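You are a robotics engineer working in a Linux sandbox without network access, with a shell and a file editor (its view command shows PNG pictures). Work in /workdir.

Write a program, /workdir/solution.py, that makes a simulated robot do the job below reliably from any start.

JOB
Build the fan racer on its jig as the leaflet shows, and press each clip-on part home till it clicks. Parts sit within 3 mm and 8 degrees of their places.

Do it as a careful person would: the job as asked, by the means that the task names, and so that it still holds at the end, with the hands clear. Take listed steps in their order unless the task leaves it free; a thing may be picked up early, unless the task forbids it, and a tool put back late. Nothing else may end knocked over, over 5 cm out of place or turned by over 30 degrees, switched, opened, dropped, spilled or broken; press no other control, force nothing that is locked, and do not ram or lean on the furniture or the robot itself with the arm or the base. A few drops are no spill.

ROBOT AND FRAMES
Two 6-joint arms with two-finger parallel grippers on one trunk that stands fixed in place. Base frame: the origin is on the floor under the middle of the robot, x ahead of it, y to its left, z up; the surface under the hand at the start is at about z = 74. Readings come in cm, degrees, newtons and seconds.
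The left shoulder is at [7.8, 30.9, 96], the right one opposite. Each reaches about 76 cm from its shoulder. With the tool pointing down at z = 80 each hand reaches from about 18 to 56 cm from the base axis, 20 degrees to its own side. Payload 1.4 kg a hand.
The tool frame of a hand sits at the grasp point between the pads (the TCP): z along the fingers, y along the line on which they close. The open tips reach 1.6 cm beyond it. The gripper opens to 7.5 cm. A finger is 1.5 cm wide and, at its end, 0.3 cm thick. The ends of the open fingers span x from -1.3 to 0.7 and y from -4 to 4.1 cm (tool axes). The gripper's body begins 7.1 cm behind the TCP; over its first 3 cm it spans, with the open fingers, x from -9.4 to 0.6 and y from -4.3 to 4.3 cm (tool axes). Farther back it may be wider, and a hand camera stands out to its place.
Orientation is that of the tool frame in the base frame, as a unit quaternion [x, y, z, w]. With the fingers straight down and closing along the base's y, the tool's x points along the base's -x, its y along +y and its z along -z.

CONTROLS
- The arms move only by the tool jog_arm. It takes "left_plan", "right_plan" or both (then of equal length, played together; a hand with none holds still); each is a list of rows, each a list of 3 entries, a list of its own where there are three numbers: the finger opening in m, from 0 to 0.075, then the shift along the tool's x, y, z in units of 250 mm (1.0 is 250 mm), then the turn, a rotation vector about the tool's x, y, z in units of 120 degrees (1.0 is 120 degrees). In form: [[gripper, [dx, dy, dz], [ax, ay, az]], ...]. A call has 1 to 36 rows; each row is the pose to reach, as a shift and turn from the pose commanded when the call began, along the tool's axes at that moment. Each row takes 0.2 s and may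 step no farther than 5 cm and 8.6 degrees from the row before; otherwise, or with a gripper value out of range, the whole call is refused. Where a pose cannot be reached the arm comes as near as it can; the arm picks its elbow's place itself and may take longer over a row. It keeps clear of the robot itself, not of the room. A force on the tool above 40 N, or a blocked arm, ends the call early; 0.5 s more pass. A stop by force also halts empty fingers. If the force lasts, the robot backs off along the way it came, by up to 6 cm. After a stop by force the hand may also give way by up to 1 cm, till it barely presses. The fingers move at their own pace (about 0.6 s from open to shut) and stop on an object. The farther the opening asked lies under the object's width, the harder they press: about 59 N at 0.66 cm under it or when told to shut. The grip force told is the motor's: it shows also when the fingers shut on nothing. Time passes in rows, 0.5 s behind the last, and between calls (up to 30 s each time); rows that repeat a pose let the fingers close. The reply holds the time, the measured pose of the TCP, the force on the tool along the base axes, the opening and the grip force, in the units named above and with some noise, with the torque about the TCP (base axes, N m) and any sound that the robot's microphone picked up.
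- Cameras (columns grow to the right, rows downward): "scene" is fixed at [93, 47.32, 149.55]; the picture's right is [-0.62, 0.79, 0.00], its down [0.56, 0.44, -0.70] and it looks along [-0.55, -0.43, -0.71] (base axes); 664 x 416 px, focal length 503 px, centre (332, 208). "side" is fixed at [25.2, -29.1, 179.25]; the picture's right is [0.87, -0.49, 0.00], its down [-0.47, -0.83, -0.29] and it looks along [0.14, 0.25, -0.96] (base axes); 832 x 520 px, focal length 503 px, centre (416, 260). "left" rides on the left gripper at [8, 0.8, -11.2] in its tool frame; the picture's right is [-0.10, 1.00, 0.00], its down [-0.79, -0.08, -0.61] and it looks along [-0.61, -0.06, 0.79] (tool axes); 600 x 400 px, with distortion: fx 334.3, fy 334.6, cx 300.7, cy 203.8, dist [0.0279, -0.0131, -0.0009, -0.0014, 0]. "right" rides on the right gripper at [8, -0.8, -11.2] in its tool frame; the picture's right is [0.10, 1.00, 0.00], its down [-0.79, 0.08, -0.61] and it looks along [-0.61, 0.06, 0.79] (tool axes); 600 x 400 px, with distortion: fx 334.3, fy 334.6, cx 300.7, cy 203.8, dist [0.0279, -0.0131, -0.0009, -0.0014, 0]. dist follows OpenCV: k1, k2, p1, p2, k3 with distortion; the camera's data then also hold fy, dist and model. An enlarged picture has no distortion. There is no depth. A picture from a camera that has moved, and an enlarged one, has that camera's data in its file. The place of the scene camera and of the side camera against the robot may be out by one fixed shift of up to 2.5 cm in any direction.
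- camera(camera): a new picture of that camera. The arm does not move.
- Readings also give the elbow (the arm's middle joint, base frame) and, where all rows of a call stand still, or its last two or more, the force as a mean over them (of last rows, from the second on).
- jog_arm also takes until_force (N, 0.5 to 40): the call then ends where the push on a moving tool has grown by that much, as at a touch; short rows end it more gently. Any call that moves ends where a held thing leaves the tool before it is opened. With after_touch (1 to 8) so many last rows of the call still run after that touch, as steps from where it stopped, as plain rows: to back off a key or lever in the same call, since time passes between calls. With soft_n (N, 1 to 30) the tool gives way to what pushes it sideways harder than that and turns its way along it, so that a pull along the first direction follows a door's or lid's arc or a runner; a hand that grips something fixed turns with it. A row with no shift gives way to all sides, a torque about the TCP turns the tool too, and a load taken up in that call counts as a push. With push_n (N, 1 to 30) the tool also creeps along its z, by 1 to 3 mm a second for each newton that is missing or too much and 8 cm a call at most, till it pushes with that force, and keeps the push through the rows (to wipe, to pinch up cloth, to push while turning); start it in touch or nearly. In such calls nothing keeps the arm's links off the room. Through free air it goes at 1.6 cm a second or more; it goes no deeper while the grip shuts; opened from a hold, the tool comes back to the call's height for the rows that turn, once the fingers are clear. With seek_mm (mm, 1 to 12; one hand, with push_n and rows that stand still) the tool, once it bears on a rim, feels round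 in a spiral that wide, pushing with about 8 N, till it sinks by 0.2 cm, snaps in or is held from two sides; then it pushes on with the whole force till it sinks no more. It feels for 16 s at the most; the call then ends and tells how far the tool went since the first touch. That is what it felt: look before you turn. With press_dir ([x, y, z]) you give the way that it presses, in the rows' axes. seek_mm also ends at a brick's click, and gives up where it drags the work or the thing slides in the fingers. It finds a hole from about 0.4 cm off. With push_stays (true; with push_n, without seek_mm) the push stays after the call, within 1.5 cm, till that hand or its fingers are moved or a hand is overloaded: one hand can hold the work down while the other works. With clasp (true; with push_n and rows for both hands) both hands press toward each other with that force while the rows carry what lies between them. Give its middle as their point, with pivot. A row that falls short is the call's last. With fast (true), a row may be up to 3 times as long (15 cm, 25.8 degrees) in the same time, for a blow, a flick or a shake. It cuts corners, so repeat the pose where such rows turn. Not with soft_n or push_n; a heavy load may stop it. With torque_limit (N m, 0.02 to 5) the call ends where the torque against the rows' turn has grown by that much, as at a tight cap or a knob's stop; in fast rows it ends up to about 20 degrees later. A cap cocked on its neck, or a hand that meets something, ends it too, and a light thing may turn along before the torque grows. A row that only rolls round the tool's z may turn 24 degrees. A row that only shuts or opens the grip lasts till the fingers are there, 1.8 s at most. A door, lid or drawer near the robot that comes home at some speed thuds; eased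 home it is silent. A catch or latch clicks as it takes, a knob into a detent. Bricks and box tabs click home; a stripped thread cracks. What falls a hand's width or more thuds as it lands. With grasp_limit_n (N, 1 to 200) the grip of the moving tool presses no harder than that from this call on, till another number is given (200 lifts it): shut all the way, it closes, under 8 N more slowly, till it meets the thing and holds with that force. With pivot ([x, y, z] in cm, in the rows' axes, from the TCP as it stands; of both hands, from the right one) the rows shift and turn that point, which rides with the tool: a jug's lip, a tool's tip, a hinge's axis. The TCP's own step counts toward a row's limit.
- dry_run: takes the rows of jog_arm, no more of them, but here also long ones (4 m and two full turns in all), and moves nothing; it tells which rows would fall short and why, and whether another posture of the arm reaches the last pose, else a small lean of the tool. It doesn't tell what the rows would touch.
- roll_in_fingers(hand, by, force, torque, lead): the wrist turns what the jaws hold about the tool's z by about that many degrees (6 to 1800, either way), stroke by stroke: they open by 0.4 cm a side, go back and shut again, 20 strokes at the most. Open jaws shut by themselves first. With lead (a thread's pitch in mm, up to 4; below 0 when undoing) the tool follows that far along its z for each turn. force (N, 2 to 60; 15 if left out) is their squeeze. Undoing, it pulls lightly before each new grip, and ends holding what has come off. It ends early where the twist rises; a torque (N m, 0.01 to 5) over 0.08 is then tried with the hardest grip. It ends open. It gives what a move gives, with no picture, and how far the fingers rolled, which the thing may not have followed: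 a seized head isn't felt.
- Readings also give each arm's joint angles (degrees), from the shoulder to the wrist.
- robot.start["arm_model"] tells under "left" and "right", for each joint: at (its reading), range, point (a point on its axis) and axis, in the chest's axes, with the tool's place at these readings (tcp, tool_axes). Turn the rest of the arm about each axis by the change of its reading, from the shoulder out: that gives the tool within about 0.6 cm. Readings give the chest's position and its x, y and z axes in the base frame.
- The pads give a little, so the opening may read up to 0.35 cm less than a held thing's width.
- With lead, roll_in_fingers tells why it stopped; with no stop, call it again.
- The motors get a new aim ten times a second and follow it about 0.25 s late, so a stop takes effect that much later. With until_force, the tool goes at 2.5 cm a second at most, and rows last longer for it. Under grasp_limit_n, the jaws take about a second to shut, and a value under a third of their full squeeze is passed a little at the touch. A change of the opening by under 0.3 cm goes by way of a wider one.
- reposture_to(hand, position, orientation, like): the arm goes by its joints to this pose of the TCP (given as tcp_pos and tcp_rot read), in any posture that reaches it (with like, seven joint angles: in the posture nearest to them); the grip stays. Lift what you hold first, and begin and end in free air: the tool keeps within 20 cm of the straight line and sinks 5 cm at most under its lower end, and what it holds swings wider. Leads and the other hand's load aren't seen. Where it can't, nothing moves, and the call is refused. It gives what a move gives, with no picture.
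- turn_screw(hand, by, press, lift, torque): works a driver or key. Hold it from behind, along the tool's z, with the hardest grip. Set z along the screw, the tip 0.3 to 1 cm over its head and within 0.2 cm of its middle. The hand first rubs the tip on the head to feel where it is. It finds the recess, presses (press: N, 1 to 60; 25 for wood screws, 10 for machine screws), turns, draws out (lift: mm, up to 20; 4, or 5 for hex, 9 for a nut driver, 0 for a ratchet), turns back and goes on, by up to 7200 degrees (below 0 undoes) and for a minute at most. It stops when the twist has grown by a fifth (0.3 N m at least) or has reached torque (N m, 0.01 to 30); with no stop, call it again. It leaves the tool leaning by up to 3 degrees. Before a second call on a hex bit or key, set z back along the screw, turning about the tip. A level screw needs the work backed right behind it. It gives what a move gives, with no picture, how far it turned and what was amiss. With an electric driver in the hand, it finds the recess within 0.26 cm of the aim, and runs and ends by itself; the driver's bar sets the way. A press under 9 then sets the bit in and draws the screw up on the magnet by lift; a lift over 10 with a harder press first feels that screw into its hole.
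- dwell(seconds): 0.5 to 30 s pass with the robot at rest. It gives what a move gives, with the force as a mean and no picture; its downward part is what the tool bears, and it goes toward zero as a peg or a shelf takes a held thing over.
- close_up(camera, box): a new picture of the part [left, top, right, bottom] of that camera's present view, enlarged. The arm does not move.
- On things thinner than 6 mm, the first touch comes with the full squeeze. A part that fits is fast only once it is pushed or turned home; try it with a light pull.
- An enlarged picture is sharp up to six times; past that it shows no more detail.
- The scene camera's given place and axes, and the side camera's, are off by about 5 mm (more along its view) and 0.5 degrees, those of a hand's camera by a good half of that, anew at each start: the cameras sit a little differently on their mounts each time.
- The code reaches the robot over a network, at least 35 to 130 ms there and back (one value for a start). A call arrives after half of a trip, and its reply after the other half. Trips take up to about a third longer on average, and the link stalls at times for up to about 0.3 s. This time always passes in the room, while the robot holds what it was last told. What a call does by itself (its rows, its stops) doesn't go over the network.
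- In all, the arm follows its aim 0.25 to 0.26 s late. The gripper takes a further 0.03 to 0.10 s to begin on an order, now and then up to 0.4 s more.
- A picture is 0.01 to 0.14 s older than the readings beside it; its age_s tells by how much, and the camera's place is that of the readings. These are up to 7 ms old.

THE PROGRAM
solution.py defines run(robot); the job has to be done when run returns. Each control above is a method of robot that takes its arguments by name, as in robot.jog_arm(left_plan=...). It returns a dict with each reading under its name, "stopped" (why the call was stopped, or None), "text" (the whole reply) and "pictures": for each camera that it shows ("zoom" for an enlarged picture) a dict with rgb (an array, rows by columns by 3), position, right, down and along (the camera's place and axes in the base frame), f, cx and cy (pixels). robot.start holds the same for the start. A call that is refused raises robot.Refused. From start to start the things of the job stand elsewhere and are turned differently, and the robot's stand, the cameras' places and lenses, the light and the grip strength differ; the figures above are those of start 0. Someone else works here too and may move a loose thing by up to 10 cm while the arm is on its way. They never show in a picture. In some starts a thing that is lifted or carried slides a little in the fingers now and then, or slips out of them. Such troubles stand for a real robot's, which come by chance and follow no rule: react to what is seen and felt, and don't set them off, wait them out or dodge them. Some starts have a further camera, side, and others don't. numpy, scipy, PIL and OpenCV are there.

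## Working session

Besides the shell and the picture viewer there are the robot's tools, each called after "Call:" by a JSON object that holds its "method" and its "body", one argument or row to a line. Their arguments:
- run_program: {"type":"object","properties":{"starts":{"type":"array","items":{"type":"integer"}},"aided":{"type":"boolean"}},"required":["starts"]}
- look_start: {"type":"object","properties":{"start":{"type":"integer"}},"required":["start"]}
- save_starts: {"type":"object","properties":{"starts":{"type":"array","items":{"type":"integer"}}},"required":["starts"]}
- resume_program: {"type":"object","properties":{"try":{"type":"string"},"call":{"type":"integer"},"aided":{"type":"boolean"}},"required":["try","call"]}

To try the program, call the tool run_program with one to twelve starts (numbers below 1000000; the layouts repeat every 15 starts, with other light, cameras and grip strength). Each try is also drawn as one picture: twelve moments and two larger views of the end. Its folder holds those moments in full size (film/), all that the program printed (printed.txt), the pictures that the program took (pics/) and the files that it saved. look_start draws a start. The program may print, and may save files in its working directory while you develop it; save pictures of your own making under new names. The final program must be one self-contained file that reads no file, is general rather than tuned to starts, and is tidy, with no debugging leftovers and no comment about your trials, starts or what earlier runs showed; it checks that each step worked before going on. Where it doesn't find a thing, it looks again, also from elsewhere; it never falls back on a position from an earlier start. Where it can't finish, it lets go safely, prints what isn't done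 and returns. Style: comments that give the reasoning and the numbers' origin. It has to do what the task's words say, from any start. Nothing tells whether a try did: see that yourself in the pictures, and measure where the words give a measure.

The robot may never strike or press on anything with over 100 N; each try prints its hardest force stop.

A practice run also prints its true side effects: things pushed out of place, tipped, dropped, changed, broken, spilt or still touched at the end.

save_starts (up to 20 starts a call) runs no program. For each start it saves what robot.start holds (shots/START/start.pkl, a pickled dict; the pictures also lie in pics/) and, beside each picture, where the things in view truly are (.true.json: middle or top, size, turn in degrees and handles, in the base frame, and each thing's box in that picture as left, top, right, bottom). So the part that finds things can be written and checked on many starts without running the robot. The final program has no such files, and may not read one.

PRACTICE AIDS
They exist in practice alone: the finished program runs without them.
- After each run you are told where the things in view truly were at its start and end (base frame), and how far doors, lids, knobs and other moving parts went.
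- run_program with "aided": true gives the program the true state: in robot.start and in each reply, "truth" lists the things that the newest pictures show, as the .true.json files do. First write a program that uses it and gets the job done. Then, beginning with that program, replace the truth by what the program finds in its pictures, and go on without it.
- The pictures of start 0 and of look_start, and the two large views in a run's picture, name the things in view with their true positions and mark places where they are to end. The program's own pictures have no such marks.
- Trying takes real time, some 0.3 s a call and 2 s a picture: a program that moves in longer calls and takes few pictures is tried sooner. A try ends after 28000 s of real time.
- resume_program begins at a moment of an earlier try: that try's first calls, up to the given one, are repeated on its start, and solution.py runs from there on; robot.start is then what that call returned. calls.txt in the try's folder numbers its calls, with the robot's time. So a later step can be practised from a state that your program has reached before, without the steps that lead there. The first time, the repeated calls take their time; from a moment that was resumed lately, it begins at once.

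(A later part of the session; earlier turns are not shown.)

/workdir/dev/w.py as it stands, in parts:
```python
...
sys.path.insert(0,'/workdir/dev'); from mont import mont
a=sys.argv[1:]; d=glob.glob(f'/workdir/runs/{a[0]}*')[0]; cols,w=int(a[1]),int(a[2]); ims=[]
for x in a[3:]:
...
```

Call:
{"method": "run_program", "body": {
  "starts": [15,16,17,19,20,22,24,26]
}}

```text
start 15: the program ran to its end; ended at 2491 s after 1725 calls; force stops 1, the hardest at 40 N; side effects: none; picture: runs/023_start15/film.png
truly, at the start (base frame, cm): racer wheel set middle [35.4, 36.5, 76.6], turned 177.0 degrees; racer wheel set middle [43.2, 37.4, 76.6], turned 122.0 degrees; racer battery middle [46.4, 15.6, 76.0], turned -143.0 degrees; racer motor middle [60.5, -30.8, 76.6], turned -180.0 degrees; axle keeper middle [39.1, 5.2, 75.9], turned -171.0 degrees; axle keeper middle [36.0, 27.9, 75.9], turned 4.0 degrees; bumper middle [63.0, 11.9, 76.2], turned 43.0 degrees; marker lamp middle [47.9, 0.7, 76.1], turned 125.0 degrees; marker lamp middle [46.2, 20.2, 76.1], turned -173.0 degrees; battery strap middle [35.7, 17.7, 76.3], turned -119.0 degrees; power jumper middle [49.7, 4.2, 76.2], turned -106.0 degrees; motor pylon middle [69.1, -25.8, 76.0], turned 158.0 degrees; motor clamp middle [49.6, -37.7, 76.1], turned 34.0 degrees; pink propeller middle [51.2, -30.0, 76.7], turned -90.0 degrees; fan guard middle [50.0, -22.0, 79.4], turned -90.0 degrees; tail fin middle [40.3, -45.3, 74.5], turned 179.0 degrees
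truly, at the end (base frame, cm): racer wheel set middle [55.0, -1.9, 77.2], turned -90.0 degrees; racer wheel set middle [54.8, 9.1, 77.2], turned 90.0 degrees; racer battery middle [55.0, 4.6, 77.4], turned -90.0 degrees; racer motor middle [54.9, -6.0, 81.0], turned -179.0 degrees; axle keeper middle [55.0, -2.0, 77.4], turned 91.0 degrees; axle keeper middle [55.0, 9.0, 77.4], turned 90.0 degrees; bumper middle [55.0, 12.4, 77.6], turned 90.0 degrees; marker lamp middle [53.1, 12.4, 78.8], turned 140.0 degrees; marker lamp middle [56.9, 12.4, 78.8], turned -134.0 degrees; battery strap middle [55.0, 4.5, 77.7], turned 90.0 degrees; power jumper middle [55.0, 0.7, 77.6], turned -91.0 degrees; motor pylon middle [55.0, -5.5, 78.6], turned -90.0 degrees; motor clamp middle [55.0, -5.5, 81.3], turned 90.0 degrees; pink propeller middle [51.2, -30.0, 76.7], turned -90.0 degrees; fan guard middle [49.9, -22.0, 79.4], turned -90.0 degrees; tail fin middle [40.3, -45.3, 74.5], turned 179.0 degrees
Not fitted: pylon, propeller, fin, guard

start 16: the program ran to its end; ended at 1371 s after 812 calls; force stops 8, the hardest at 40 N; side effects: racer chassis was pushed out of place; picture: runs/023_start16/film.png
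truly, at the start (base frame, cm): racer wheel set middle [37.9, 36.6, 75.9], turned 161.0 degrees; racer wheel set middle [34.7, 22.1, 77.1], turned 153.0 degrees; racer battery middle [32.4, -26.0, 76.0], turned 73.0 degrees; racer motor middle [55.5, -35.8, 76.6], turned -180.0 degrees; axle keeper middle [57.1, 3.3, 75.9], turned -67.0 degrees; axle keeper middle [28.4, 13.3, 75.5], turned -147.0 degrees; bumper middle [42.7, 1.5, 76.2], turned 173.0 degrees; marker lamp middle [59.3, 26.4, 76.1], turned 23.0 degrees; marker lamp middle [32.7, -9.3, 76.1], turned -40.0 degrees; battery strap middle [34.8, -31.9, 76.3], turned 61.0 degrees; power jumper middle [59.9, -21.5, 76.2], turned 170.0 degrees; motor pylon middle [45.2, -44.0, 76.6], turned 49.0 degrees; motor clamp middle [51.2, -21.5, 76.7], turned -121.0 degrees; pink propeller middle [46.2, -35.0, 76.7], turned -90.0 degrees; fan guard middle [45.0, -27.0, 79.4], turned -90.0 degrees; tail fin middle [44.1, -16.7, 78.9], turned 106.0 degrees
truly, at the end (base frame, cm): racer wheel set middle [51.8, 20.4, 77.1], turned -100.0 degrees; racer wheel set middle [40.9, 18.9, 77.1], turned -1.0 degrees; racer battery middle [33.0, -26.2, 76.0], turned 72.0 degrees; racer motor middle [56.0, -36.4, 76.6], turned 179.0 degrees; axle keeper middle [58.2, 2.6, 75.9], turned -65.0 degrees; axle keeper middle [28.8, 13.0, 74.7], turned -151.0 degrees; bumper middle [42.6, 1.0, 76.2], turned -167.0 degrees; marker lamp middle [60.5, 25.8, 76.1], turned 22.0 degrees; marker lamp middle [33.5, -9.6, 76.1], turned -41.0 degrees; battery strap middle [35.3, -32.2, 76.3], turned 60.0 degrees; power jumper middle [60.6, -22.2, 76.2], turned 170.0 degrees; motor pylon middle [45.3, -44.6, 76.6], turned 44.0 degrees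; motor clamp middle [51.9, -22.0, 76.7], turned -122.0 degrees; pink propeller middle [46.7, -35.5, 76.7], turned -91.0 degrees; fan guard middle [45.6, -27.4, 79.4], turned -91.0 degrees; tail fin middle [33.8, -14.7, 75.7], turned 50.0 degrees
Not fitted: wheels, wheels, keeper, keeper, battery, jumper, strap, bumper, lamp, lamp, pylon, motor, clamp, propeller, fin, guard

start 17: the program ran to its end; ended at 2461 s after 1716 calls; force stops 0; side effects: none; picture: runs/023_start17/film.png
truly, at the start (base frame, cm): racer wheel set middle [38.0, 40.0, 76.6], turned 179.0 degrees; racer wheel set middle [53.2, 38.2, 76.6], turned 127.0 degrees; racer battery middle [31.7, -19.3, 76.0], turned -121.0 degrees; racer motor middle [55.5, -30.8, 76.6], turned -180.0 degrees; axle keeper middle [38.8, 30.0, 75.9], turned -76.0 degrees; axle keeper middle [43.8, 32.2, 75.9], turned 29.0 degrees; bumper middle [27.5, 15.9, 75.0], turned -10.0 degrees; marker lamp middle [44.3, 37.9, 74.9], turned -167.0 degrees; marker lamp middle [31.1, 8.9, 76.1], turned -170.0 degrees; battery strap middle [43.1, 5.4, 76.3], turned 155.0 degrees; power jumper middle [57.8, -4.3, 76.2], turned 67.0 degrees; motor pylon middle [58.9, 3.6, 77.2], turned 97.0 degrees; motor clamp middle [32.4, -1.4, 76.7], turned 43.0 degrees; pink propeller middle [46.2, -30.0, 76.7], turned -90.0 degrees; fan guard middle [45.0, -22.0, 79.4], turned -90.0 degrees; tail fin middle [60.1, -34.3, 78.9], turned -92.0 degrees
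truly, at the end (base frame, cm): racer wheel set middle [49.9, 9.0, 77.2], turned 90.0 degrees; racer wheel set middle [49.8, -2.0, 77.2], turned 90.0 degrees; racer battery middle [50.1, 4.6, 77.4], turned -90.0 degrees; racer motor middle [50.1, -6.0, 81.0], turned 179.0 degrees; axle keeper middle [50.0, -1.9, 77.4], turned -91.0 degrees; axle keeper middle [50.1, 9.1, 77.4], turned 90.0 degrees; bumper middle [50.1, 12.5, 77.6], turned -90.0 degrees; marker lamp middle [48.2, 12.5, 78.8], turned 165.0 degrees; marker lamp middle [52.0, 12.5, 78.8], turned -119.0 degrees; battery strap middle [50.0, 4.6, 77.7], turned 89.0 degrees; power jumper middle [50.0, 0.8, 77.6], turned 89.0 degrees; motor pylon middle [50.0, -5.5, 78.6], turned -90.0 degrees; motor clamp middle [50.0, -5.5, 81.3], turned 90.0 degrees; pink propeller middle [46.2, -30.0, 76.7], turned -90.0 degrees; fan guard middle [45.0, -22.0, 79.4], turned -90.0 degrees; tail fin middle [60.1, -34.2, 78.9], turned -92.0 degrees
Not fitted: clamp, propeller, fin, guard

start 19: the program ran to its end; ended at 1892 s after 1229 calls; force stops 0; side effects: none; picture: runs/023_start19/film.png
truly, at the start (base frame, cm): racer wheel set middle [43.9, 26.7, 76.6], turned 30.0 degrees; racer wheel set middle [57.7, 16.1, 77.1], turned -128.0 degrees; racer battery middle [37.0, -11.7, 76.0], turned -65.0 degrees; racer motor middle [55.5, -40.8, 76.6], turned -180.0 degrees; axle keeper middle [31.4, -11.7, 75.9], turned -159.0 degrees; axle keeper middle [39.5, 11.4, 75.9], turned 167.0 degrees; bumper middle [39.2, -1.0, 76.2], turned 96.0 degrees; marker lamp middle [55.7, 3.3, 76.1], turned -154.0 degrees; marker lamp middle [56.6, 29.3, 74.9], turned 19.0 degrees; battery strap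 middle [41.3, 5.3, 76.3], turned 29.0 degrees; power jumper middle [35.5, -49.8, 74.7], turned 152.0 degrees; motor pylon middle [59.1, -18.0, 77.2], turned -156.0 degrees; motor clamp middle [32.6, -26.9, 76.7], turned -57.0 degrees; pink propeller middle [46.2, -40.0, 76.7], turned -90.0 degrees; fan guard middle [45.0, -32.0, 79.4], turned -90.0 degrees; tail fin middle [32.8, -42.2, 78.9], turned -44.0 degrees
truly, at the end (base frame, cm): racer wheel set middle [49.8, -12.0, 77.2], turned -90.0 degrees; racer wheel set middle [49.8, -1.0, 77.2], turned -90.0 degrees; racer battery middle [50.0, -5.5, 77.4], turned -89.0 degrees; racer motor middle [49.9, -16.1, 81.0], turned -176.0 degrees; axle keeper middle [50.0, -12.0, 77.4], turned 90.0 degrees; axle keeper middle [50.0, -1.0, 77.4], turned -90.0 degrees; bumper middle [50.0, 2.4, 77.6], turned 89.0 degrees; marker lamp middle [48.1, 2.4, 78.8], turned 176.0 degrees; marker lamp middle [51.9, 2.4, 78.8], turned -23.0 degrees; battery strap middle [50.0, -5.5, 77.7], turned 91.0 degrees; power jumper middle [50.0, -9.3, 77.6], turned 90.0 degrees; motor pylon middle [50.0, -15.6, 78.6], turned -90.0 degrees; motor clamp middle [50.0, -15.6, 81.3], turned 89.0 degrees; pink propeller middle [46.2, -40.0, 76.7], turned -90.0 degrees; fan guard middle [45.0, -32.0, 79.4], turned -90.0 degrees; tail fin middle [32.8, -42.2, 78.9], turned -44.0 degrees
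Not fitted: pylon, propeller, fin, guard

start 20: the program ran to its end; ended at 1240 s after 606 calls; force stops 0; side effects: racer keeper0 on the floor; picture: runs/023_start20/film.png
truly, at the start (base frame, cm): racer wheel set middle [44.9, 8.7, 77.1], turned 37.0 degrees; racer wheel set middle [52.7, 41.1, 77.1], turned -98.0 degrees; racer battery middle [48.1, 20.0, 76.0], turned 106.0 degrees; racer motor middle [60.5, -25.8, 76.6], turned -180.0 degrees; axle keeper middle [32.8, 22.1, 75.3], turned 76.0 degrees; axle keeper middle [33.8, 15.7, 75.6], turned -138.0 degrees; bumper middle [37.3, 43.8, 75.6], turned 106.0 degrees; marker lamp middle [59.7, 14.9, 76.1], turned -97.0 degrees; marker lamp middle [48.6, -1.2, 76.1], turned -36.0 degrees; battery strap middle [44.6, -26.3, 76.3], turned 32.0 degrees; power jumper middle [63.1, -6.3, 76.2], turned -126.0 degrees; motor pylon middle [41.6, -16.9, 77.2], turned 132.0 degrees; motor clamp middle [37.5, -4.4, 76.7], turned -58.0 degrees; pink propeller middle [51.2, -25.0, 76.7], turned -90.0 degrees; fan guard middle [50.0, -17.0, 79.4], turned -90.0 degrees; tail fin middle [67.8, -21.8, 77.7], turned -140.0 degrees
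truly, at the end (base frame, cm): racer wheel set middle [54.9, 14.0, 77.2], turned 89.0 degrees; racer wheel set middle [54.8, 3.0, 77.2], turned -90.0 degrees; racer battery middle [52.6, 25.5, 76.0], turned 97.0 degrees; racer motor middle [60.5, -25.8, 76.6], turned -180.0 degrees; axle keeper middle [6.9, 24.0, 1.4], turned -10.0 degrees; axle keeper middle [55.0, 14.0, 77.4], turned -91.0 degrees; bumper middle [37.4, 43.8, 75.5], turned 105.0 degrees; marker lamp middle [59.7, 14.9, 76.1], turned -97.0 degrees; marker lamp middle [48.6, -1.2, 76.1], turned -36.0 degrees; battery strap middle [44.6, -26.3, 76.3], turned 32.0 degrees; power jumper middle [63.1, -6.3, 76.2], turned -126.0 degrees; motor pylon middle [41.6, -16.9, 77.2], turned 132.0 degrees; motor clamp middle [37.5, -4.4, 76.7], turned -59.0 degrees; pink propeller middle [51.2, -25.0, 76.7], turned -90.0 degrees; fan guard middle [50.0, -17.0, 79.4], turned -90.0 degrees; tail fin middle [67.8, -21.8, 77.7], turned -140.0 degrees
Not fitted: keeper, battery, jumper, strap, bumper, lamp, lamp, pylon, motor, clamp, propeller, fin, guard

start 22: the program ran to its end; ended at 2492 s after 1625 calls; force stops 0; side effects: none; picture: runs/023_start22/film.png
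truly, at the start (base frame, cm): racer wheel set middle [50.2, 38.8, 76.6], turned 149.0 degrees; racer wheel set middle [65.0, 35.3, 76.6], turned 83.0 degrees; racer battery middle [36.6, 18.3, 76.0], turned 96.0 degrees; racer motor middle [60.5, -30.8, 76.6], turned -180.0 degrees; axle keeper middle [41.5, 15.4, 75.9], turned -117.0 degrees; axle keeper middle [50.9, 30.0, 75.9], turned -141.0 degrees; bumper middle [43.5, 29.1, 76.2], turned -146.0 degrees; marker lamp middle [57.5, 15.5, 76.1], turned 9.0 degrees; marker lamp middle [63.6, 26.6, 76.1], turned -70.0 degrees; battery strap middle [36.3, -1.1, 76.3], turned -67.0 degrees; power jumper middle [42.0, -39.2, 74.7], turned 164.0 degrees; motor pylon middle [48.3, 7.5, 77.2], turned 154.0 degrees; motor clamp middle [33.4, -33.3, 76.1], turned -104.0 degrees; pink propeller middle [51.2, -30.0, 76.7], turned -90.0 degrees; fan guard middle [50.0, -22.0, 79.4], turned -90.0 degrees; tail fin middle [48.0, -1.8, 78.9], turned -74.0 degrees
truly, at the end (base frame, cm): racer wheel set middle [54.9, 9.1, 77.2], turned 89.0 degrees; racer wheel set middle [54.8, -2.0, 77.2], turned 90.0 degrees; racer battery middle [55.0, 4.5, 77.4], turned -90.0 degrees; racer motor middle [55.0, -6.0, 81.0], turned 180.0 degrees; axle keeper middle [55.1, 9.1, 77.4], turned -91.0 degrees; axle keeper middle [55.0, -1.9, 77.4], turned -90.0 degrees; bumper middle [55.1, 12.5, 77.6], turned -90.0 degrees; marker lamp middle [57.0, 12.4, 78.8], turned -58.0 degrees; marker lamp middle [53.2, 12.5, 78.8], turned -84.0 degrees; battery strap middle [55.0, 4.6, 77.7], turned -91.0 degrees; power jumper middle [55.0, 0.8, 77.6], turned 90.0 degrees; motor pylon middle [55.0, -5.5, 78.6], turned -90.0 degrees; motor clamp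 middle [55.0, -5.5, 81.3], turned 90.0 degrees; pink propeller middle [51.2, -30.0, 76.7], turned -90.0 degrees; fan guard middle [50.0, -22.0, 79.4], turned -90.0 degrees; tail fin middle [48.0, -1.8, 78.9], turned -74.0 degrees
Not fitted: pylon, propeller, fin, guard

start 24: the program ran to its end; ended at 2185 s after 1459 calls; force stops 0; side effects: none; picture: runs/023_start24/film.png
truly, at the start (base frame, cm): racer wheel set middle [58.3, 8.2, 77.1], turned -41.0 degrees; racer wheel set middle [47.3, 34.4, 76.6], turned 163.0 degrees; racer battery middle [34.9, -10.5, 76.0], turned -95.0 degrees; racer motor middle [55.5, -35.8, 76.6], turned -180.0 degrees; axle keeper middle [28.0, 31.4, 75.4], turned 146.0 degrees; axle keeper middle [59.4, -12.4, 75.9], turned 139.0 degrees; bumper middle [30.9, 10.9, 76.2], turned -34.0 degrees; marker lamp middle [53.0, 20.9, 76.1], turned -30.0 degrees; marker lamp middle [57.0, 29.2, 76.1], turned -81.0 degrees; battery strap middle [29.6, 2.6, 75.8], turned -117.0 degrees; power jumper middle [40.3, -32.3, 76.2], turned -130.0 degrees; motor pylon middle [58.7, -28.0, 77.2], turned -36.0 degrees; motor clamp middle [50.5, -20.2, 76.7], turned 89.0 degrees; pink propeller middle [46.2, -35.0, 76.7], turned -90.0 degrees; fan guard middle [45.0, -27.0, 79.4], turned -90.0 degrees; tail fin middle [30.9, -19.6, 78.9], turned -46.0 degrees
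truly, at the end (base frame, cm): racer wheel set middle [49.9, -7.0, 77.2], turned -90.0 degrees; racer wheel set middle [49.9, 4.0, 77.2], turned 90.0 degrees; racer battery middle [50.0, -0.5, 77.4], turned -90.0 degrees; racer motor middle [50.2, -11.1, 81.0], turned 179.0 degrees; axle keeper middle [50.0, -7.0, 77.4], turned 90.0 degrees; axle keeper middle [50.1, 4.0, 77.4], turned 89.0 degrees; bumper middle [50.1, 7.4, 77.6], turned -89.0 degrees; marker lamp middle [52.0, 7.4, 78.8], turned -60.0 degrees; marker lamp middle [48.2, 7.4, 78.8], turned -110.0 degrees; battery strap middle [50.0, -0.5, 77.7], turned -90.0 degrees; power jumper middle [50.0, -4.3, 77.6], turned -90.0 degrees; motor pylon middle [50.0, -10.6, 78.6], turned -91.0 degrees; motor clamp middle [50.0, -10.6, 81.3], turned 89.0 degrees; pink propeller middle [46.2, -35.0, 76.7], turned -90.0 degrees; fan guard middle [45.0, -27.0, 79.4], turned -90.0 degrees; tail fin middle [30.9, -19.6, 78.9], turned -46.0 degrees
Not fitted: pylon, propeller, fin, guard

start 26: the program ran to its end; ended at 2991 s after 2208 calls; force stops 0; side effects: none; picture: runs/023_start26/film.png
truly, at the start (base frame, cm): racer wheel set middle [69.2, 26.7, 76.6], turned 134.0 degrees; racer wheel set middle [49.8, 10.8, 77.1], turned 173.0 degrees; racer battery middle [46.9, 26.0, 76.0], turned 90.0 degrees; racer motor middle [65.5, -40.8, 76.6], turned -180.0 degrees; axle keeper middle [70.1, 7.0, 75.9], turned 174.0 degrees; axle keeper middle [40.9, 10.9, 75.9], turned 81.0 degrees; bumper middle [56.3, 25.9, 76.2], turned -128.0 degrees; marker lamp middle [54.1, -8.7, 76.1], turned 165.0 degrees; marker lamp middle [66.5, 8.1, 76.1], turned -79.0 degrees; battery strap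 middle [43.3, -11.9, 76.3], turned 176.0 degrees; power jumper middle [43.9, 0.4, 76.2], turned 3.0 degrees; motor pylon middle [40.9, -44.9, 77.2], turned 141.0 degrees; motor clamp middle [39.4, -21.9, 76.1], turned 51.0 degrees; pink propeller middle [56.2, -40.0, 76.7], turned -90.0 degrees; fan guard middle [55.0, -32.0, 79.4], turned -90.0 degrees; tail fin middle [49.0, -6.6, 78.9], turned 100.0 degrees
truly, at the end (base frame, cm): racer wheel set middle [59.8, -12.5, 77.7], turned -101.0 degrees; racer wheel set middle [60.2, -1.6, 77.4], turned -93.0 degrees; racer battery middle [60.2, -6.0, 77.8], turned -93.0 degrees; racer motor middle [65.5, -40.8, 76.6], turned -180.0 degrees; axle keeper middle [60.0, -12.6, 77.8], turned 88.0 degrees; axle keeper middle [60.4, -1.6, 77.6], turned 88.0 degrees; bumper middle [60.4, 1.8, 77.9], turned -93.0 degrees; marker lamp middle [44.6, -1.8, 76.1], turned 129.0 degrees; marker lamp middle [62.3, 1.7, 79.2], turned -120.0 degrees; battery strap middle [60.2, -6.1, 78.0], turned 87.0 degrees; power jumper middle [60.1, -9.9, 78.0], turned -93.0 degrees; motor pylon middle [40.9, -44.9, 77.2], turned 141.0 degrees; motor clamp middle [39.4, -21.9, 76.1], turned 52.0 degrees; pink propeller middle [56.2, -40.0, 76.7], turned -90.0 degrees; fan guard middle [55.0, -32.0, 79.4], turned -90.0 degrees; tail fin middle [49.0, -6.7, 78.9], turned 95.0 degrees
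Not fitted: bumper, lamp, pylon, motor, clamp, propeller, fin, guard
```

```bash
cd /workdir; cat > dev/lg.py <<'E'
import sys,re,glob
# lg.py RUN [from_step [to_step [maxlines]]] : compact log
a=sys.argv[1:]; t=open(glob.glob(f'/workdir/runs/{a[0]}*')[0]+'/log.txt').read()
lo,hi,mx=(int(x) for x in (a[1:]+['-1','99','60'][len(a)-1:]))
t=re.sub(r' jog_arm t=[\d.]+','',t); t=re.sub(r' h0\.[3-9]\d','',t); t=t.replace('  in [0. 0.]',' in').replace('0.','.').replace('-.00','0').replace('.00','0')
t=re.sub(r'TROUBLE the ','TR ',t); t=re.sub(r' room [\d.]+','',t)
step=-1; n=0
for l in t.splitlines():
    m=re.match(r'.*STEP (\d+)',l)
    if m: step=int(m[1])
    if lo<=step<=hi:
        n+=1
        if n<=mx: print(l)
E
python3 dev/lg.py 023_start17 10 99 40; python3 dev/lg.py 023_start24 10 99 26
```

```text
STEP 10 pylon t=846 cpu=81
 inspect pylon 2 views sup .50 margin .06 at [13.4  3.6  2. ] tilt 0 149
 take left cost 1.4 w 4.52/6.8 weak 1.4 tilt 30   (astray) [-31.29  63.65  36.67  54.23  19.38 -32.36] [-31.56  62.5   41.5   5.62  19.68 -32.37]
 [.51 .04 0] [.54 .03 0] off .03 width 4.47 sup .43 in hand .5,-.6,.6° -.03,.05,.02 152
 open +1.21 jump .08,-.01,.05 set down at [-6. -7.  .] tilt 0 sup .54 -.1,.0,-.8° .15,.11,.02 154
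 take right cost 4.1 w 4.52/6.8 weak 1.7 tilt 12 [.50 .05 0] [.51 .05 0] off .06 width 4.45 sup .38 in hand .1,-.0,.2° .02,.08,.18 157
 in (.04,0) F0:.01,-.04,.07 <snap> F3:-.02,-.10,.02 HOME 160
 open +1.21 jump 0,0,.01 end .50 accept .06 .4 .1,.3,-.2° -.03,-.01,.05 161
STEP 11 motor t=925 cpu=92
 inspect motor 2 views sup .47 margin .16 at [ 1.  -3.8   1.4] tilt 0 163
 take right cost 5.6 w 2.76/5.1 weak 2.6 tilt 12 [.37 .04 1] [.38 .04 0] off .09 width 2.65 sup .37 in hand .4,.1,-.1° .04,.01,.43 166
 in (-.09,-.04) (.12,.09) (.04,-.02) F0:.06,-.14,.27 snug .37,-.22,.18 HOME 171
 open +1.21 jump .01,-.01,-.07 end .45 accept .16 .7 -1.0,-.4,-.6° .06,.13,.07 172
 gauge .37 -.2,.3,-.7° .02,.12,0 176
STEP 12 clamp t=1004 cpu=101
 inspect clamp 2 views sup .54 margin 10 at [-13.1  -1.4   1.5] tilt 0 178
 take right cost 3.2 w 4.20/6.5 weak 1.1 tilt 18 [.68 .05 0] [.68 .06 0] off .11 width 4.11 sup .52 in hand -.6,.7,.4° -.01,.04,.12 181
 in (.09,.12) (-.13,0) (.12,-.11) (.04,.01) <snap, pop> F0:.01,-.06,.08 F3:.03,-.09,.11 F6:.03,-.08,.14 F10:.10,-.14,.14 F15:.14,-.26,.18 F20:.21,-.42,.12 HOME 187
 open +1.21 jump .01,-.02,-.03 end .67 accept .05 .4 -.1,.2,-.4° .04,-.02,.03 188
 prod clamp right .1 -.01,-.05,-.46 .01,-.17,-.57 .06,-.24,-.67 190
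 prod pylon right .1 .11,-.06,-.50 .12,-.17,-.59 .14,-.27,-.70 192
 prod keeper right .1 .07,-.04,-.34 .06,.05,-.54 .01,.13,-.66 194
 prod clamp right .1 .07,-.05,-.42 .04,-.15,-.54 .08,-.26,-.66 196
 prod pylon right .1 .01,.04,-.45 .01,-.02,-.56 .04,-.14,-.68 198
 prod keeper right .1 -.07,.08,-.42 -.08,.18,-.56 -.12,.28,-.66 200
 prod jumper right .1 .09,-.03,-.35 .15,-.07,-.49 .24,-.15,-.62 202
 prod strap right .1 -.12,.09,-.37 -.12,.18,-.52 -.16,.26,-.62 204
 prod keeper right .4 .01,-.05,-.42 .05,-.16,-.56 .12,-.26,-.78 206
 prod lamp right .4 -.02,.02,-.37 .07,.07,-.56 <pop> .14,.12,-.67 208
 prod lamp right .4 -.01,.06,-.36 .03,.13,-.53 .10,.21,-.67 210
 prod bumper right .7 <snap> .08,0,-.30 .01,.07,-.52 -.03,.14,-.67 212
 inspect clamp 2 views None 214
   LOST clamp [ 4.52 -5.58  6.11]
 TR clamp isn't where it was thought to be 214
survey 13: 5 views [('clamp', [4.0, -6.0])] missing []
 inspect clamp 2 views sup .56 margin .52 at [ 4.5 -5.6  6.1] tilt 1 221
 accept .05 1.1 .1,-.8,-.6° 0,-.02,-.05 221
 prod clamp right .1 .04,-.05,-.46 .01,-.12,-.54 .06,-.18,-.65 223
 prod pylon right .1 .02,-.12,-.46 .02,-.21,-.60 .05,-.29,-.66 225
 prod keeper right .1 .01,0,-.41 .04,.10,-.51 .04,.18,-.62 227
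STEP 10 pylon t=985 cpu=100
 inspect pylon 2 views sup .51 margin .05 at [ 13.2 -23.    2. ] tilt 0 173
 take right cost 4.6 w 4.52/6.8 weak 1.6 tilt 24 [.52 .02 0] [.54 .01 0] off .16 width 4.45 sup .40 in hand -.3,-.4,.0° .01,.09,.10 176
 in (.01,-.08) F0:-.06,-.06,.07 <snap> F3:-.09,-.08,.07 HOME 179
 open +1.21 jump -.02,.01,-.01 end .52 accept .04 .4 .1,.4,.2° -.01,-.01,.03 180
STEP 11 motor t=1039 cpu=110
 inspect motor 2 views sup .47 margin .17 at [ 1.  -3.8   1.4] tilt 1 182
 take right cost 5.3 w 2.76/5.1 weak 2.5 tilt 1 [.30 .02 1] [.32 .02 1] off .05 width 2.65 sup .29 in hand .3,-.1,-.1° -.05,.01,.22 185
 in (.03,-.12) (-.06,-.11) (-.01,-.10) (-.01,-.11) F0:.07,-.16,0 snug .27,-.26,-.05 HOME 191
 open +1.21 jump .06,.01,-.07 end .33 accept .22 .9 1.9,-.9,.1° .09,-.19,.07 192
 gauge .41 -.1,.3,-.0° .05,-.19,.01 196
STEP 12 clamp t=1122 cpu=120
 inspect clamp 2 views sup .67 margin 10 at [  5.  -15.2   1.5] tilt 1 198
 take right cost 3.3 w 4.20/6.5 weak 1.4 tilt 5 [.67 .02 0] [.60 .02 1] off .05 width 4.13 sup .55 in hand .1,-.4,.1° 0,-.01,.06 201
 in (-.01,.07) <snap, pop> F0:-.13,.02,.07 F3:-.12,.05,0 F6:-.13,.10,0 F10:-.11,.14,-.01 F15:-.13,.16,.06 F20:-.20,.28,.01 HOME 204
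 open +1.21 jump .04,.07,.10 end .52 accept .21 2.3 .3,2.3,-.2° -.20,.03,.06 205
 prod clamp right .1 .02,.20,-.39 -.07,.28,-.54 -.13,.35,-.70 207
 prod pylon right .1 .09,-.22,-.43 .18,-.29,-.58 .22,-.30,-.67 209
 prod keeper right .1 .07,-.09,-.29 .08,-.01,-.43 .05,.05,-.55 211
 prod clamp right .1 -.06,.18,-.40 -.13,.24,-.54 -.18,.28,-.67 213
 prod pylon right .1 -.06,-.19,-.37 .04,-.28,-.51 .08,-.34,-.61 215
 prod keeper right .1 .28,-.38,.07 .16,-.13,-.42 .23,-.01,-.60 217
 prod jumper right .1 .16,-.23,-.35 .15,-.28,-.45 .13,-.39,-.62 219
 prod strap right .1 -.21,.06,-.32 -.19,.01,-.45 -.17,-.06,-.59 221
 prod keeper right .1 -.08,.24,-.41 -.09,.36,-.58 -.14,.38,-.73 223
 prod lamp right .1 .08,.09,-.34 .23,.11,-.46 <pop> .31,.15,-.60 225
```

```bash
cd /workdir && grep -r -B2 -A1 "heard" runs/018*/printed.txt | cut -c6-200 | head -70; echo; grep -r -B1 "pop" runs/01[3-7]*/printed.txt | cut -c6-180 | head -40
```

```text
018_start12/printed.txt-  over: off 0.08 seen -0.3,-0.0,0.1° 0.03,0.02,1.02
018_start12/printed.txt-  held [0.44 0.03 0.22 0.38 0.02 0.24]
018_start12/printed.txt:   [heard: snap t=48]
018_start12/printed.txt-  down [0. 0.] -0.0,0.1,0.1° 0.01,0.01,0.01

018_start12/printed.txt-    F 4 0.1,0.0,-0.1° -0.09,0.13,0.28 [-1. -0.  5.]
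018_start12/printed.txt-      seen 0.34 -0.4,-0.1,-0.4° -0.07,0.01,0.38 29
018_start12/printed.txt:   [heard: pop t=145]
018_start12/printed.txt-    F 8 -0.0,0.1,-0.3° -0.15,0.16,0.14 [-1. -0. 11.]
018_start12/printed.txt-      seen 0.34 -0.4,-0.1,-0.4° -0.08,0.01,0.33 30
018_start12/printed.txt:   [heard: snap t=147]
018_start12/printed.txt-  pressed 8 0.35 -0.4,-0.2,-0.3° -0.06,-0.01,0.39 31

018_start12/printed.txt-  held [0.4  0.1  0.48 0.37 0.02 0.58]
018_start12/printed.txt-  down [0. 0.] -0.2,-0.1,-0.1° -0.10,-0.01,0.04
018_start12/printed.txt:   [heard: snap t=209]
018_start12/printed.txt-    F 3 -0.0,0.3,-0.1° -0.19,0.04,-0.20 [-0. -0.  2.]

018_start8/printed.txt-  over: off 0.02 seen -0.3,0.0,0.1° 0.00,0.06,1.14
018_start8/printed.txt-  held [0.49 0.06 0.23 0.39 0.03 0.14]
018_start8/printed.txt:   [heard: snap t=53]
018_start8/printed.txt-  down [0. 0.] -0.0,0.0,-0.1° -0.10,0.02,-0.01

018_start8/printed.txt-    F 4 -0.1,-0.3,-0.1° 0.11,-0.08,0.20 [ 0. -1.  6.]
018_start8/printed.txt-      seen 0.3 0.1,0.2,-0.1° 0.01,0.01,0.37 32
018_start8/printed.txt:   [heard: pop t=157]
018_start8/printed.txt-    F 8 -0.1,0.0,0.0° 0.11,-0.15,0.12 [-1.  3. 12.]
018_start8/printed.txt-      seen 0.29 -0.0,0.2,-0.1° 0.03,-0.04,0.33 33
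018_start8/printed.txt:   [heard: snap t=158]
018_start8/printed.txt-  pressed 8 0.31 -0.1,0.2,-0.0° 0.05,-0.02,0.39 34

018_start8/printed.txt-  held [0.29 0.14 0.57 0.26 0.05 0.78]
018_start8/printed.txt-  down [0. 0.] 0.1,-0.5,-0.0° -0.06,-0.06,-0.01
018_start8/printed.txt:   [heard: snap t=226]
018_start8/printed.txt-    F 3 0.3,-0.1,-0.1° -0.16,-0.01,-0.23 [-0. -0.  1.]

018_start9/printed.txt-  held [0.46 0.05 0.31 0.41 0.08 0.36]
018_start9/printed.txt-  down [0. 0.] -0.3,-0.2,-0.0° 0.05,0.04,0.02
018_start9/printed.txt:   [heard: snap t=39]
018_start9/printed.txt-    F 4 -0.2,-0.1,-0.0° 0.02,0.06,-0.13 [-0. -2.  5.]

018_start9/printed.txt-  over: off 0.02 seen -0.2,0.3,0.1° 0.01,-0.08,1.22
018_start9/printed.txt-  held [0.58 0.03 0.36 0.48 0.01 0.17]
018_start9/printed.txt:   [heard: snap t=110]
018_start9/printed.txt-  down [0. 0.] 0.2,0.4,0.1° -0.03,0.10,0.16
018_start9/printed.txt:   [heard: pop t=111]
018_start9/printed.txt-    F 4 0.2,0.2,0.1° -0.01,0.13,0.10 [ 1. -0.  7.]

014_start10/printed.txt-  held [0.4  0.02 0.15 0.3  0.03 0.35]
014_start10/printed.txt:   [heard: snap, pop t=265]

014_start2/printed.txt-  held [0.52 0.   0.18 0.53 0.02 0.24]
014_start2/printed.txt:   [heard: pop t=189]

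014_start2/printed.txt-   [heard: snap t=190]
014_start2/printed.txt:   [heard: pop t=193]
014_start2/printed.txt-  PUSH30 None 0.39 1.3,2.0,-2.6° -0.18,0.15,0.30 shot 37
014_start2/printed.txt:   [heard: pop t=195]

014_start2/printed.txt-  after 0.44 2.2,4.8,0.9° -0.83,2.46,-6.90 shot 50 51
014_start2/printed.txt:   [heard: pop t=265]

014_start5/printed.txt-  after 0.51 -0.6,0.5,-0.1° -0.01,0.01,0.02 shot 46 47
014_start5/printed.txt:   [heard: pop t=216]

014_start9/printed.txt-  held [0.55 0.02 0.57 0.53 0.02 0.58]
014_start9/printed.txt:   [heard: snap, pop t=132]

017_start9/printed.txt-    F 10 20.4,0.9,2.5° -0.06,11.02,-0.32 [ 0. -2.  2.]
017_start9/printed.txt:   [heard: pop t=121]
```

```bash
cd /workdir && for s in 15 19 22; do python3 dev/lg.py 023_start$s 12 12 8 | cut -c1-260; done; grep -h "snap\|pop" runs/023_start{15,17,19,22,24}/log.txt | grep prod | sed 's/ jog_arm t=[0-9.]*//; s/ [-0-9.]*,[-0-9.]*,[-0-9.]*/ ./g' | sort | cut -c1-60 | awk '{$NF="";$4="";print}' | sort | uniq -c | sort -rn
```

```text
STEP 12 clamp t=1448 cpu=127
 inspect clamp 2 views sup .58 margin 10 at [ -.9 -37.6   .8] tilt 17 236
 take right cost 4.1 w 4.20/6.5 weak 1.4 tilt 35 [.68 .11 0] [.61 .06 1] off .07 width 4.13 sup .47 in hand .2,-.1,.9° -.13,-.02,-.08 239
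 in (.01,-.03) <snap, pop> F0:.05,.02,.01 F3:-.04,.10,-.12 F6:.08,.04,-.11 F10:.04,.18,-.21 F15:0,.12,-.22 F20:-.06,.34,-.46 HOME 242
 open +1.21 jump .14,.17,.02 end .58 accept 0 .6 -.1,-.6,.1° 0,0,0 243
 prod clamp right .1 -.13,.18,-.53 -.06,.24,-.72 -.01,.24,-.89 245
 prod pylon right .1 .04,.02,-.50 -.04,-.07,-.67 -.11,-.13,-.85 247
 prod keeper right .1 -.11,-.10,-.49 -.19,-.17,-.66 -.17,-.28,-.90 249
STEP 12 clamp t=866 cpu=109
 inspect clamp 2 views sup .67 margin 10 at [-12.9 -16.9   1.5] tilt 0 171
 take right cost 3.2 w 4.20/6.5 weak 1.4 tilt 0 [.70 .03 0] [.75 .03 0] off .10 width 4.13 sup .74 in hand -.7,.4,.5° -.04,.05,.12 174
 in (-.06,.05) <snap> F0:.07,-.06,.11 HOME 177
 <pop> open +1.21 jump .02,.02,.13 end .66 accept .15 1.3 -.3,-1.0,-.7° .13,-.03,.06 178
 prod clamp right .1 .04,-.13,-.46 .03,-.19,-.53 -.01,-.24,-.61 180
 prod pylon right .1 .07,-.20,-.45 .06,-.28,-.51 .03,-.31,-.60 182
 prod keeper right .0 -.06,0,-.38 -.05,.04,-.50 -.04,.06,-.60 184
STEP 12 clamp t=1030 cpu=115
 inspect clamp 2 views sup .59 margin 10 at [-17.1 -33.2   .9] tilt 17 198
 take right cost 3.7 w 4.20/6.5 weak 1.3 tilt 25 [.91 .02 0] [.68 .04 0] off .03 width 4.14 sup .56 in hand -.8,-.2,-.1° .04,.02,0 201
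 in (.04,.12) (-.04,.03) F0:-.05,-.03,.08 <snap, pop> F3:.06,-.07,.02 F6:.11,-.11,-.01 F10:.16,-.25,-.05 F15:.21,-.38,-.07 F20:.29,-.58,-.15 HOME 205
 open +1.21 jump -.03,-.06,-.02 end .74 accept .03 .9 .9,-.4,.1° .03,.01,0 206
 prod clamp right .1 -.01,-.12,-.42 .03,-.15,-.56 .10,-.19,-.63 208
 prod pylon right .1 -.07,.12,-.40 .03,-.08,-.55 .07,-.14,-.67 210
 prod keeper right .4 -.01,.07,-.36 -.03,.15,-.51 0,.24,-.58 212
      7 prod lamp right  . . <pop> . 
      6 prod bumper right  <snap> . . . 
      3 prod bumper left  <snap> . . . 
      2 prod strap left  <snap> . 
      2 prod bumper left  . <snap> . 
      1 prod lamp right  <pop> . . . 
      1 prod lamp right  . <pop> . . 
      1 prod keeper right  . <snap> . 
      1 prod bumper left  <snap> . 
```

```bash
cd /workdir && python3 dev/lg.py 023_start16 -1 99 22 | cut -c1-250; echo; python3 dev/lg.py 023_start20 -1 99 40 | cut -c1-250
```

```text
cal right .63 [-.96  3.68 -1.4 ] [-1.88 -4.48  1.4   3.44 -.7  -.47]
cal left .52 [.36 1.14 .09] [.73 .12 .93 2.65 1.06 1.46]
survey 100: 16 views  missing []
STEP 0 wheels t=93 cpu=12
 inspect wheels 2 views sup .39 margin 10 at [-1.8  27.1   1.9] tilt 1 22
 take left cost 6.0 w 3.72/6.0 weak 2.6 tilt 1 [.47 .05 0] [.48 .08 0] off .12 width 3.67 sup .49 in hand .8,-.5,-1.1° -.01,.09,-.03 25
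 in (-.14,.18) SLID .25 -9.2,.0,-.2° -.02,.16,.09 29
 (-.21,-.28)   (unlocked .18/199 .04/265 doubt .9) 30
 h.12 SLID .05 -13.7,.0,.3° .03,.25,.59 30
 TR wheels isn't in the fingers as it was 30
 SLID .35 -1.3,.0,-.3° .03,.29,-1.58 31
 SLID .38 1.1,-.0,-.1° .01,-.05,.26 32
 open +1.21 jump -.11,.20,.07 set down at [-5. 24.  2.] tilt 0 sup .46 -1.4,-.1,-.5° -.12,-.13,.14 34
 take left cost 6.0 w 3.72/6.0 weak 2.6 tilt 1 [.40 .09 0] [.40 .13 0] off .13 width 3.67 sup .42 in hand .4,.1,.6° .01,.23,-.02 37
   (unlocked .69/206 .08/249 doubt .9) 38
 in (-.20,-.30)   (unlocked .76/202 .10/233 doubt .9) 41
 SLID .15 -1.8,.0,.1° 0,.26,-.02 41
 (-.12,-.37)   (unlocked .21/199 .07/183 doubt .9) 42
 h.27 SLID .18 -7.8,.0,-.7° -.08,.22,-.23 42
 (-1.19,-1.71)   (unlocked .21/206 .06/201 doubt .9) 43
 h.25 SLID .17 -5.9,.0,.2° .03,.11,-.14 43
 (-.32,-.03) F0:-.06,-.48,1.07 F3:0,-.35,.80 F6:.10,-.17,1.17 miss 43

cal right .68 [1.24 1.19 .2 ] [ .27  2.15 -.96  2.29 -1.31 -1.06]
cal left .59 [ .61  1.55 -.05] [ .72 -.18 -.03 -.8  -1.22 -.67]
survey 100: 17 views  missing []
STEP 0 wheels t=86 cpu=10
 inspect wheels 2 views sup .41 margin 10 at [-5.6  3.7  1.9] tilt 1 23
 take left cost 6.2 w 3.72/6.0 weak 2.7 tilt 5 [.40 .09 2] [.38 .08 2] off .02 width 3.67 sup .40 in hand .6,-.1,-.6° -.01,.30,.27 26
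 in (-.01,.03) F0:.03,.01,-.06 HOME 29
 open +1.21 jump .07,.01,.11 end .51 accept .13 .9 .9,1.2,-.1° .01,-.13,-.02 30
STEP 1 wheels t=134 cpu=15
 inspect wheels 2 views sup .33 margin 10 at [ 2.1 36.1  2. ] tilt 0 32
 take left cost 6.6 w 3.72/6.0 weak 2.8 tilt 18 [.46 .24 1] [.35 .23 1] off .12 width 3.67 sup .45 in hand -.2,.1,1.0° .05,.26,.11 35
 in (-.10,.06) (.03,.03) F0:-.02,.03,-.07 HOME 39
 open +1.21 jump .02,0,.08 end .49 accept .36 .2 .2,.3,.1° -.03,-.35,.07 40
STEP 2 keeper t=176 cpu=19
 inspect keeper 2 views sup .78 margin .04 at [-17.6  17.1   .1] tilt 28 42
 take left cost 9.5 w 2.80/5.1 weak 3.4 tilt 28 [.77 .05 1] [.72 .07 2] <thud, thud> off .07 width 1.97 TR fingers didn't shut on the keeper as they should 44
   LOST battery [-2.39 14.99  .84]
 inspect keeper 2 views None 46
   LOST keeper [-17.6   17.1    .08]
 TR keeper isn't where it was thought to be 46
survey 13: 4 views [] missing ['keeper', 'battery']
survey 13: 5 views [('battery', [2.0, 2.0])] missing ['keeper']
 inspect keeper 2 views sup .61 margin .06 at [-16.7  1.7   .4] tilt 31 57
 take left cost 9.2 w 2.80/5.1 weak 3.4 tilt 27 [.55 .17 3] [.70 .05 3] off .01 width 2.72 sup .68 in hand .3,1.5,.5° -.04,.05,.07 60
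 in (-.09,-.05) (.09,-.08) (.06,-.14) (-.05,.07) F0:.03,.05,.14 <snap> F3:.07,.14,.10 HOME 66
 open +.33 jump -.01,-.03,-.02 end .48 accept .04 .9 .6,-.2,-.6° .01,.02,-.03 67
STEP 3 keeper t=325 cpu=33
survey 100: 17 views  missing ['keeper']
 TROUBLE no keeper is to be found 84
survey 100: 17 views  missing ['keeper']
 TROUBLE no keeper is to be found 101
survey 100: 18 views  missing ['keeper']
 TROUBLE no keeper is to be found 119
survey 100: 18 views  missing ['keeper']
 TROUBLE no keeper is to be found 137
survey 100: 17 views  missing ['keeper']
 TROUBLE no keeper is to be found 154
survey 100: 18 views  missing ['keeper']
 TROUBLE no keeper is to be found 172
survey 100: 17 views  missing ['keeper']
```

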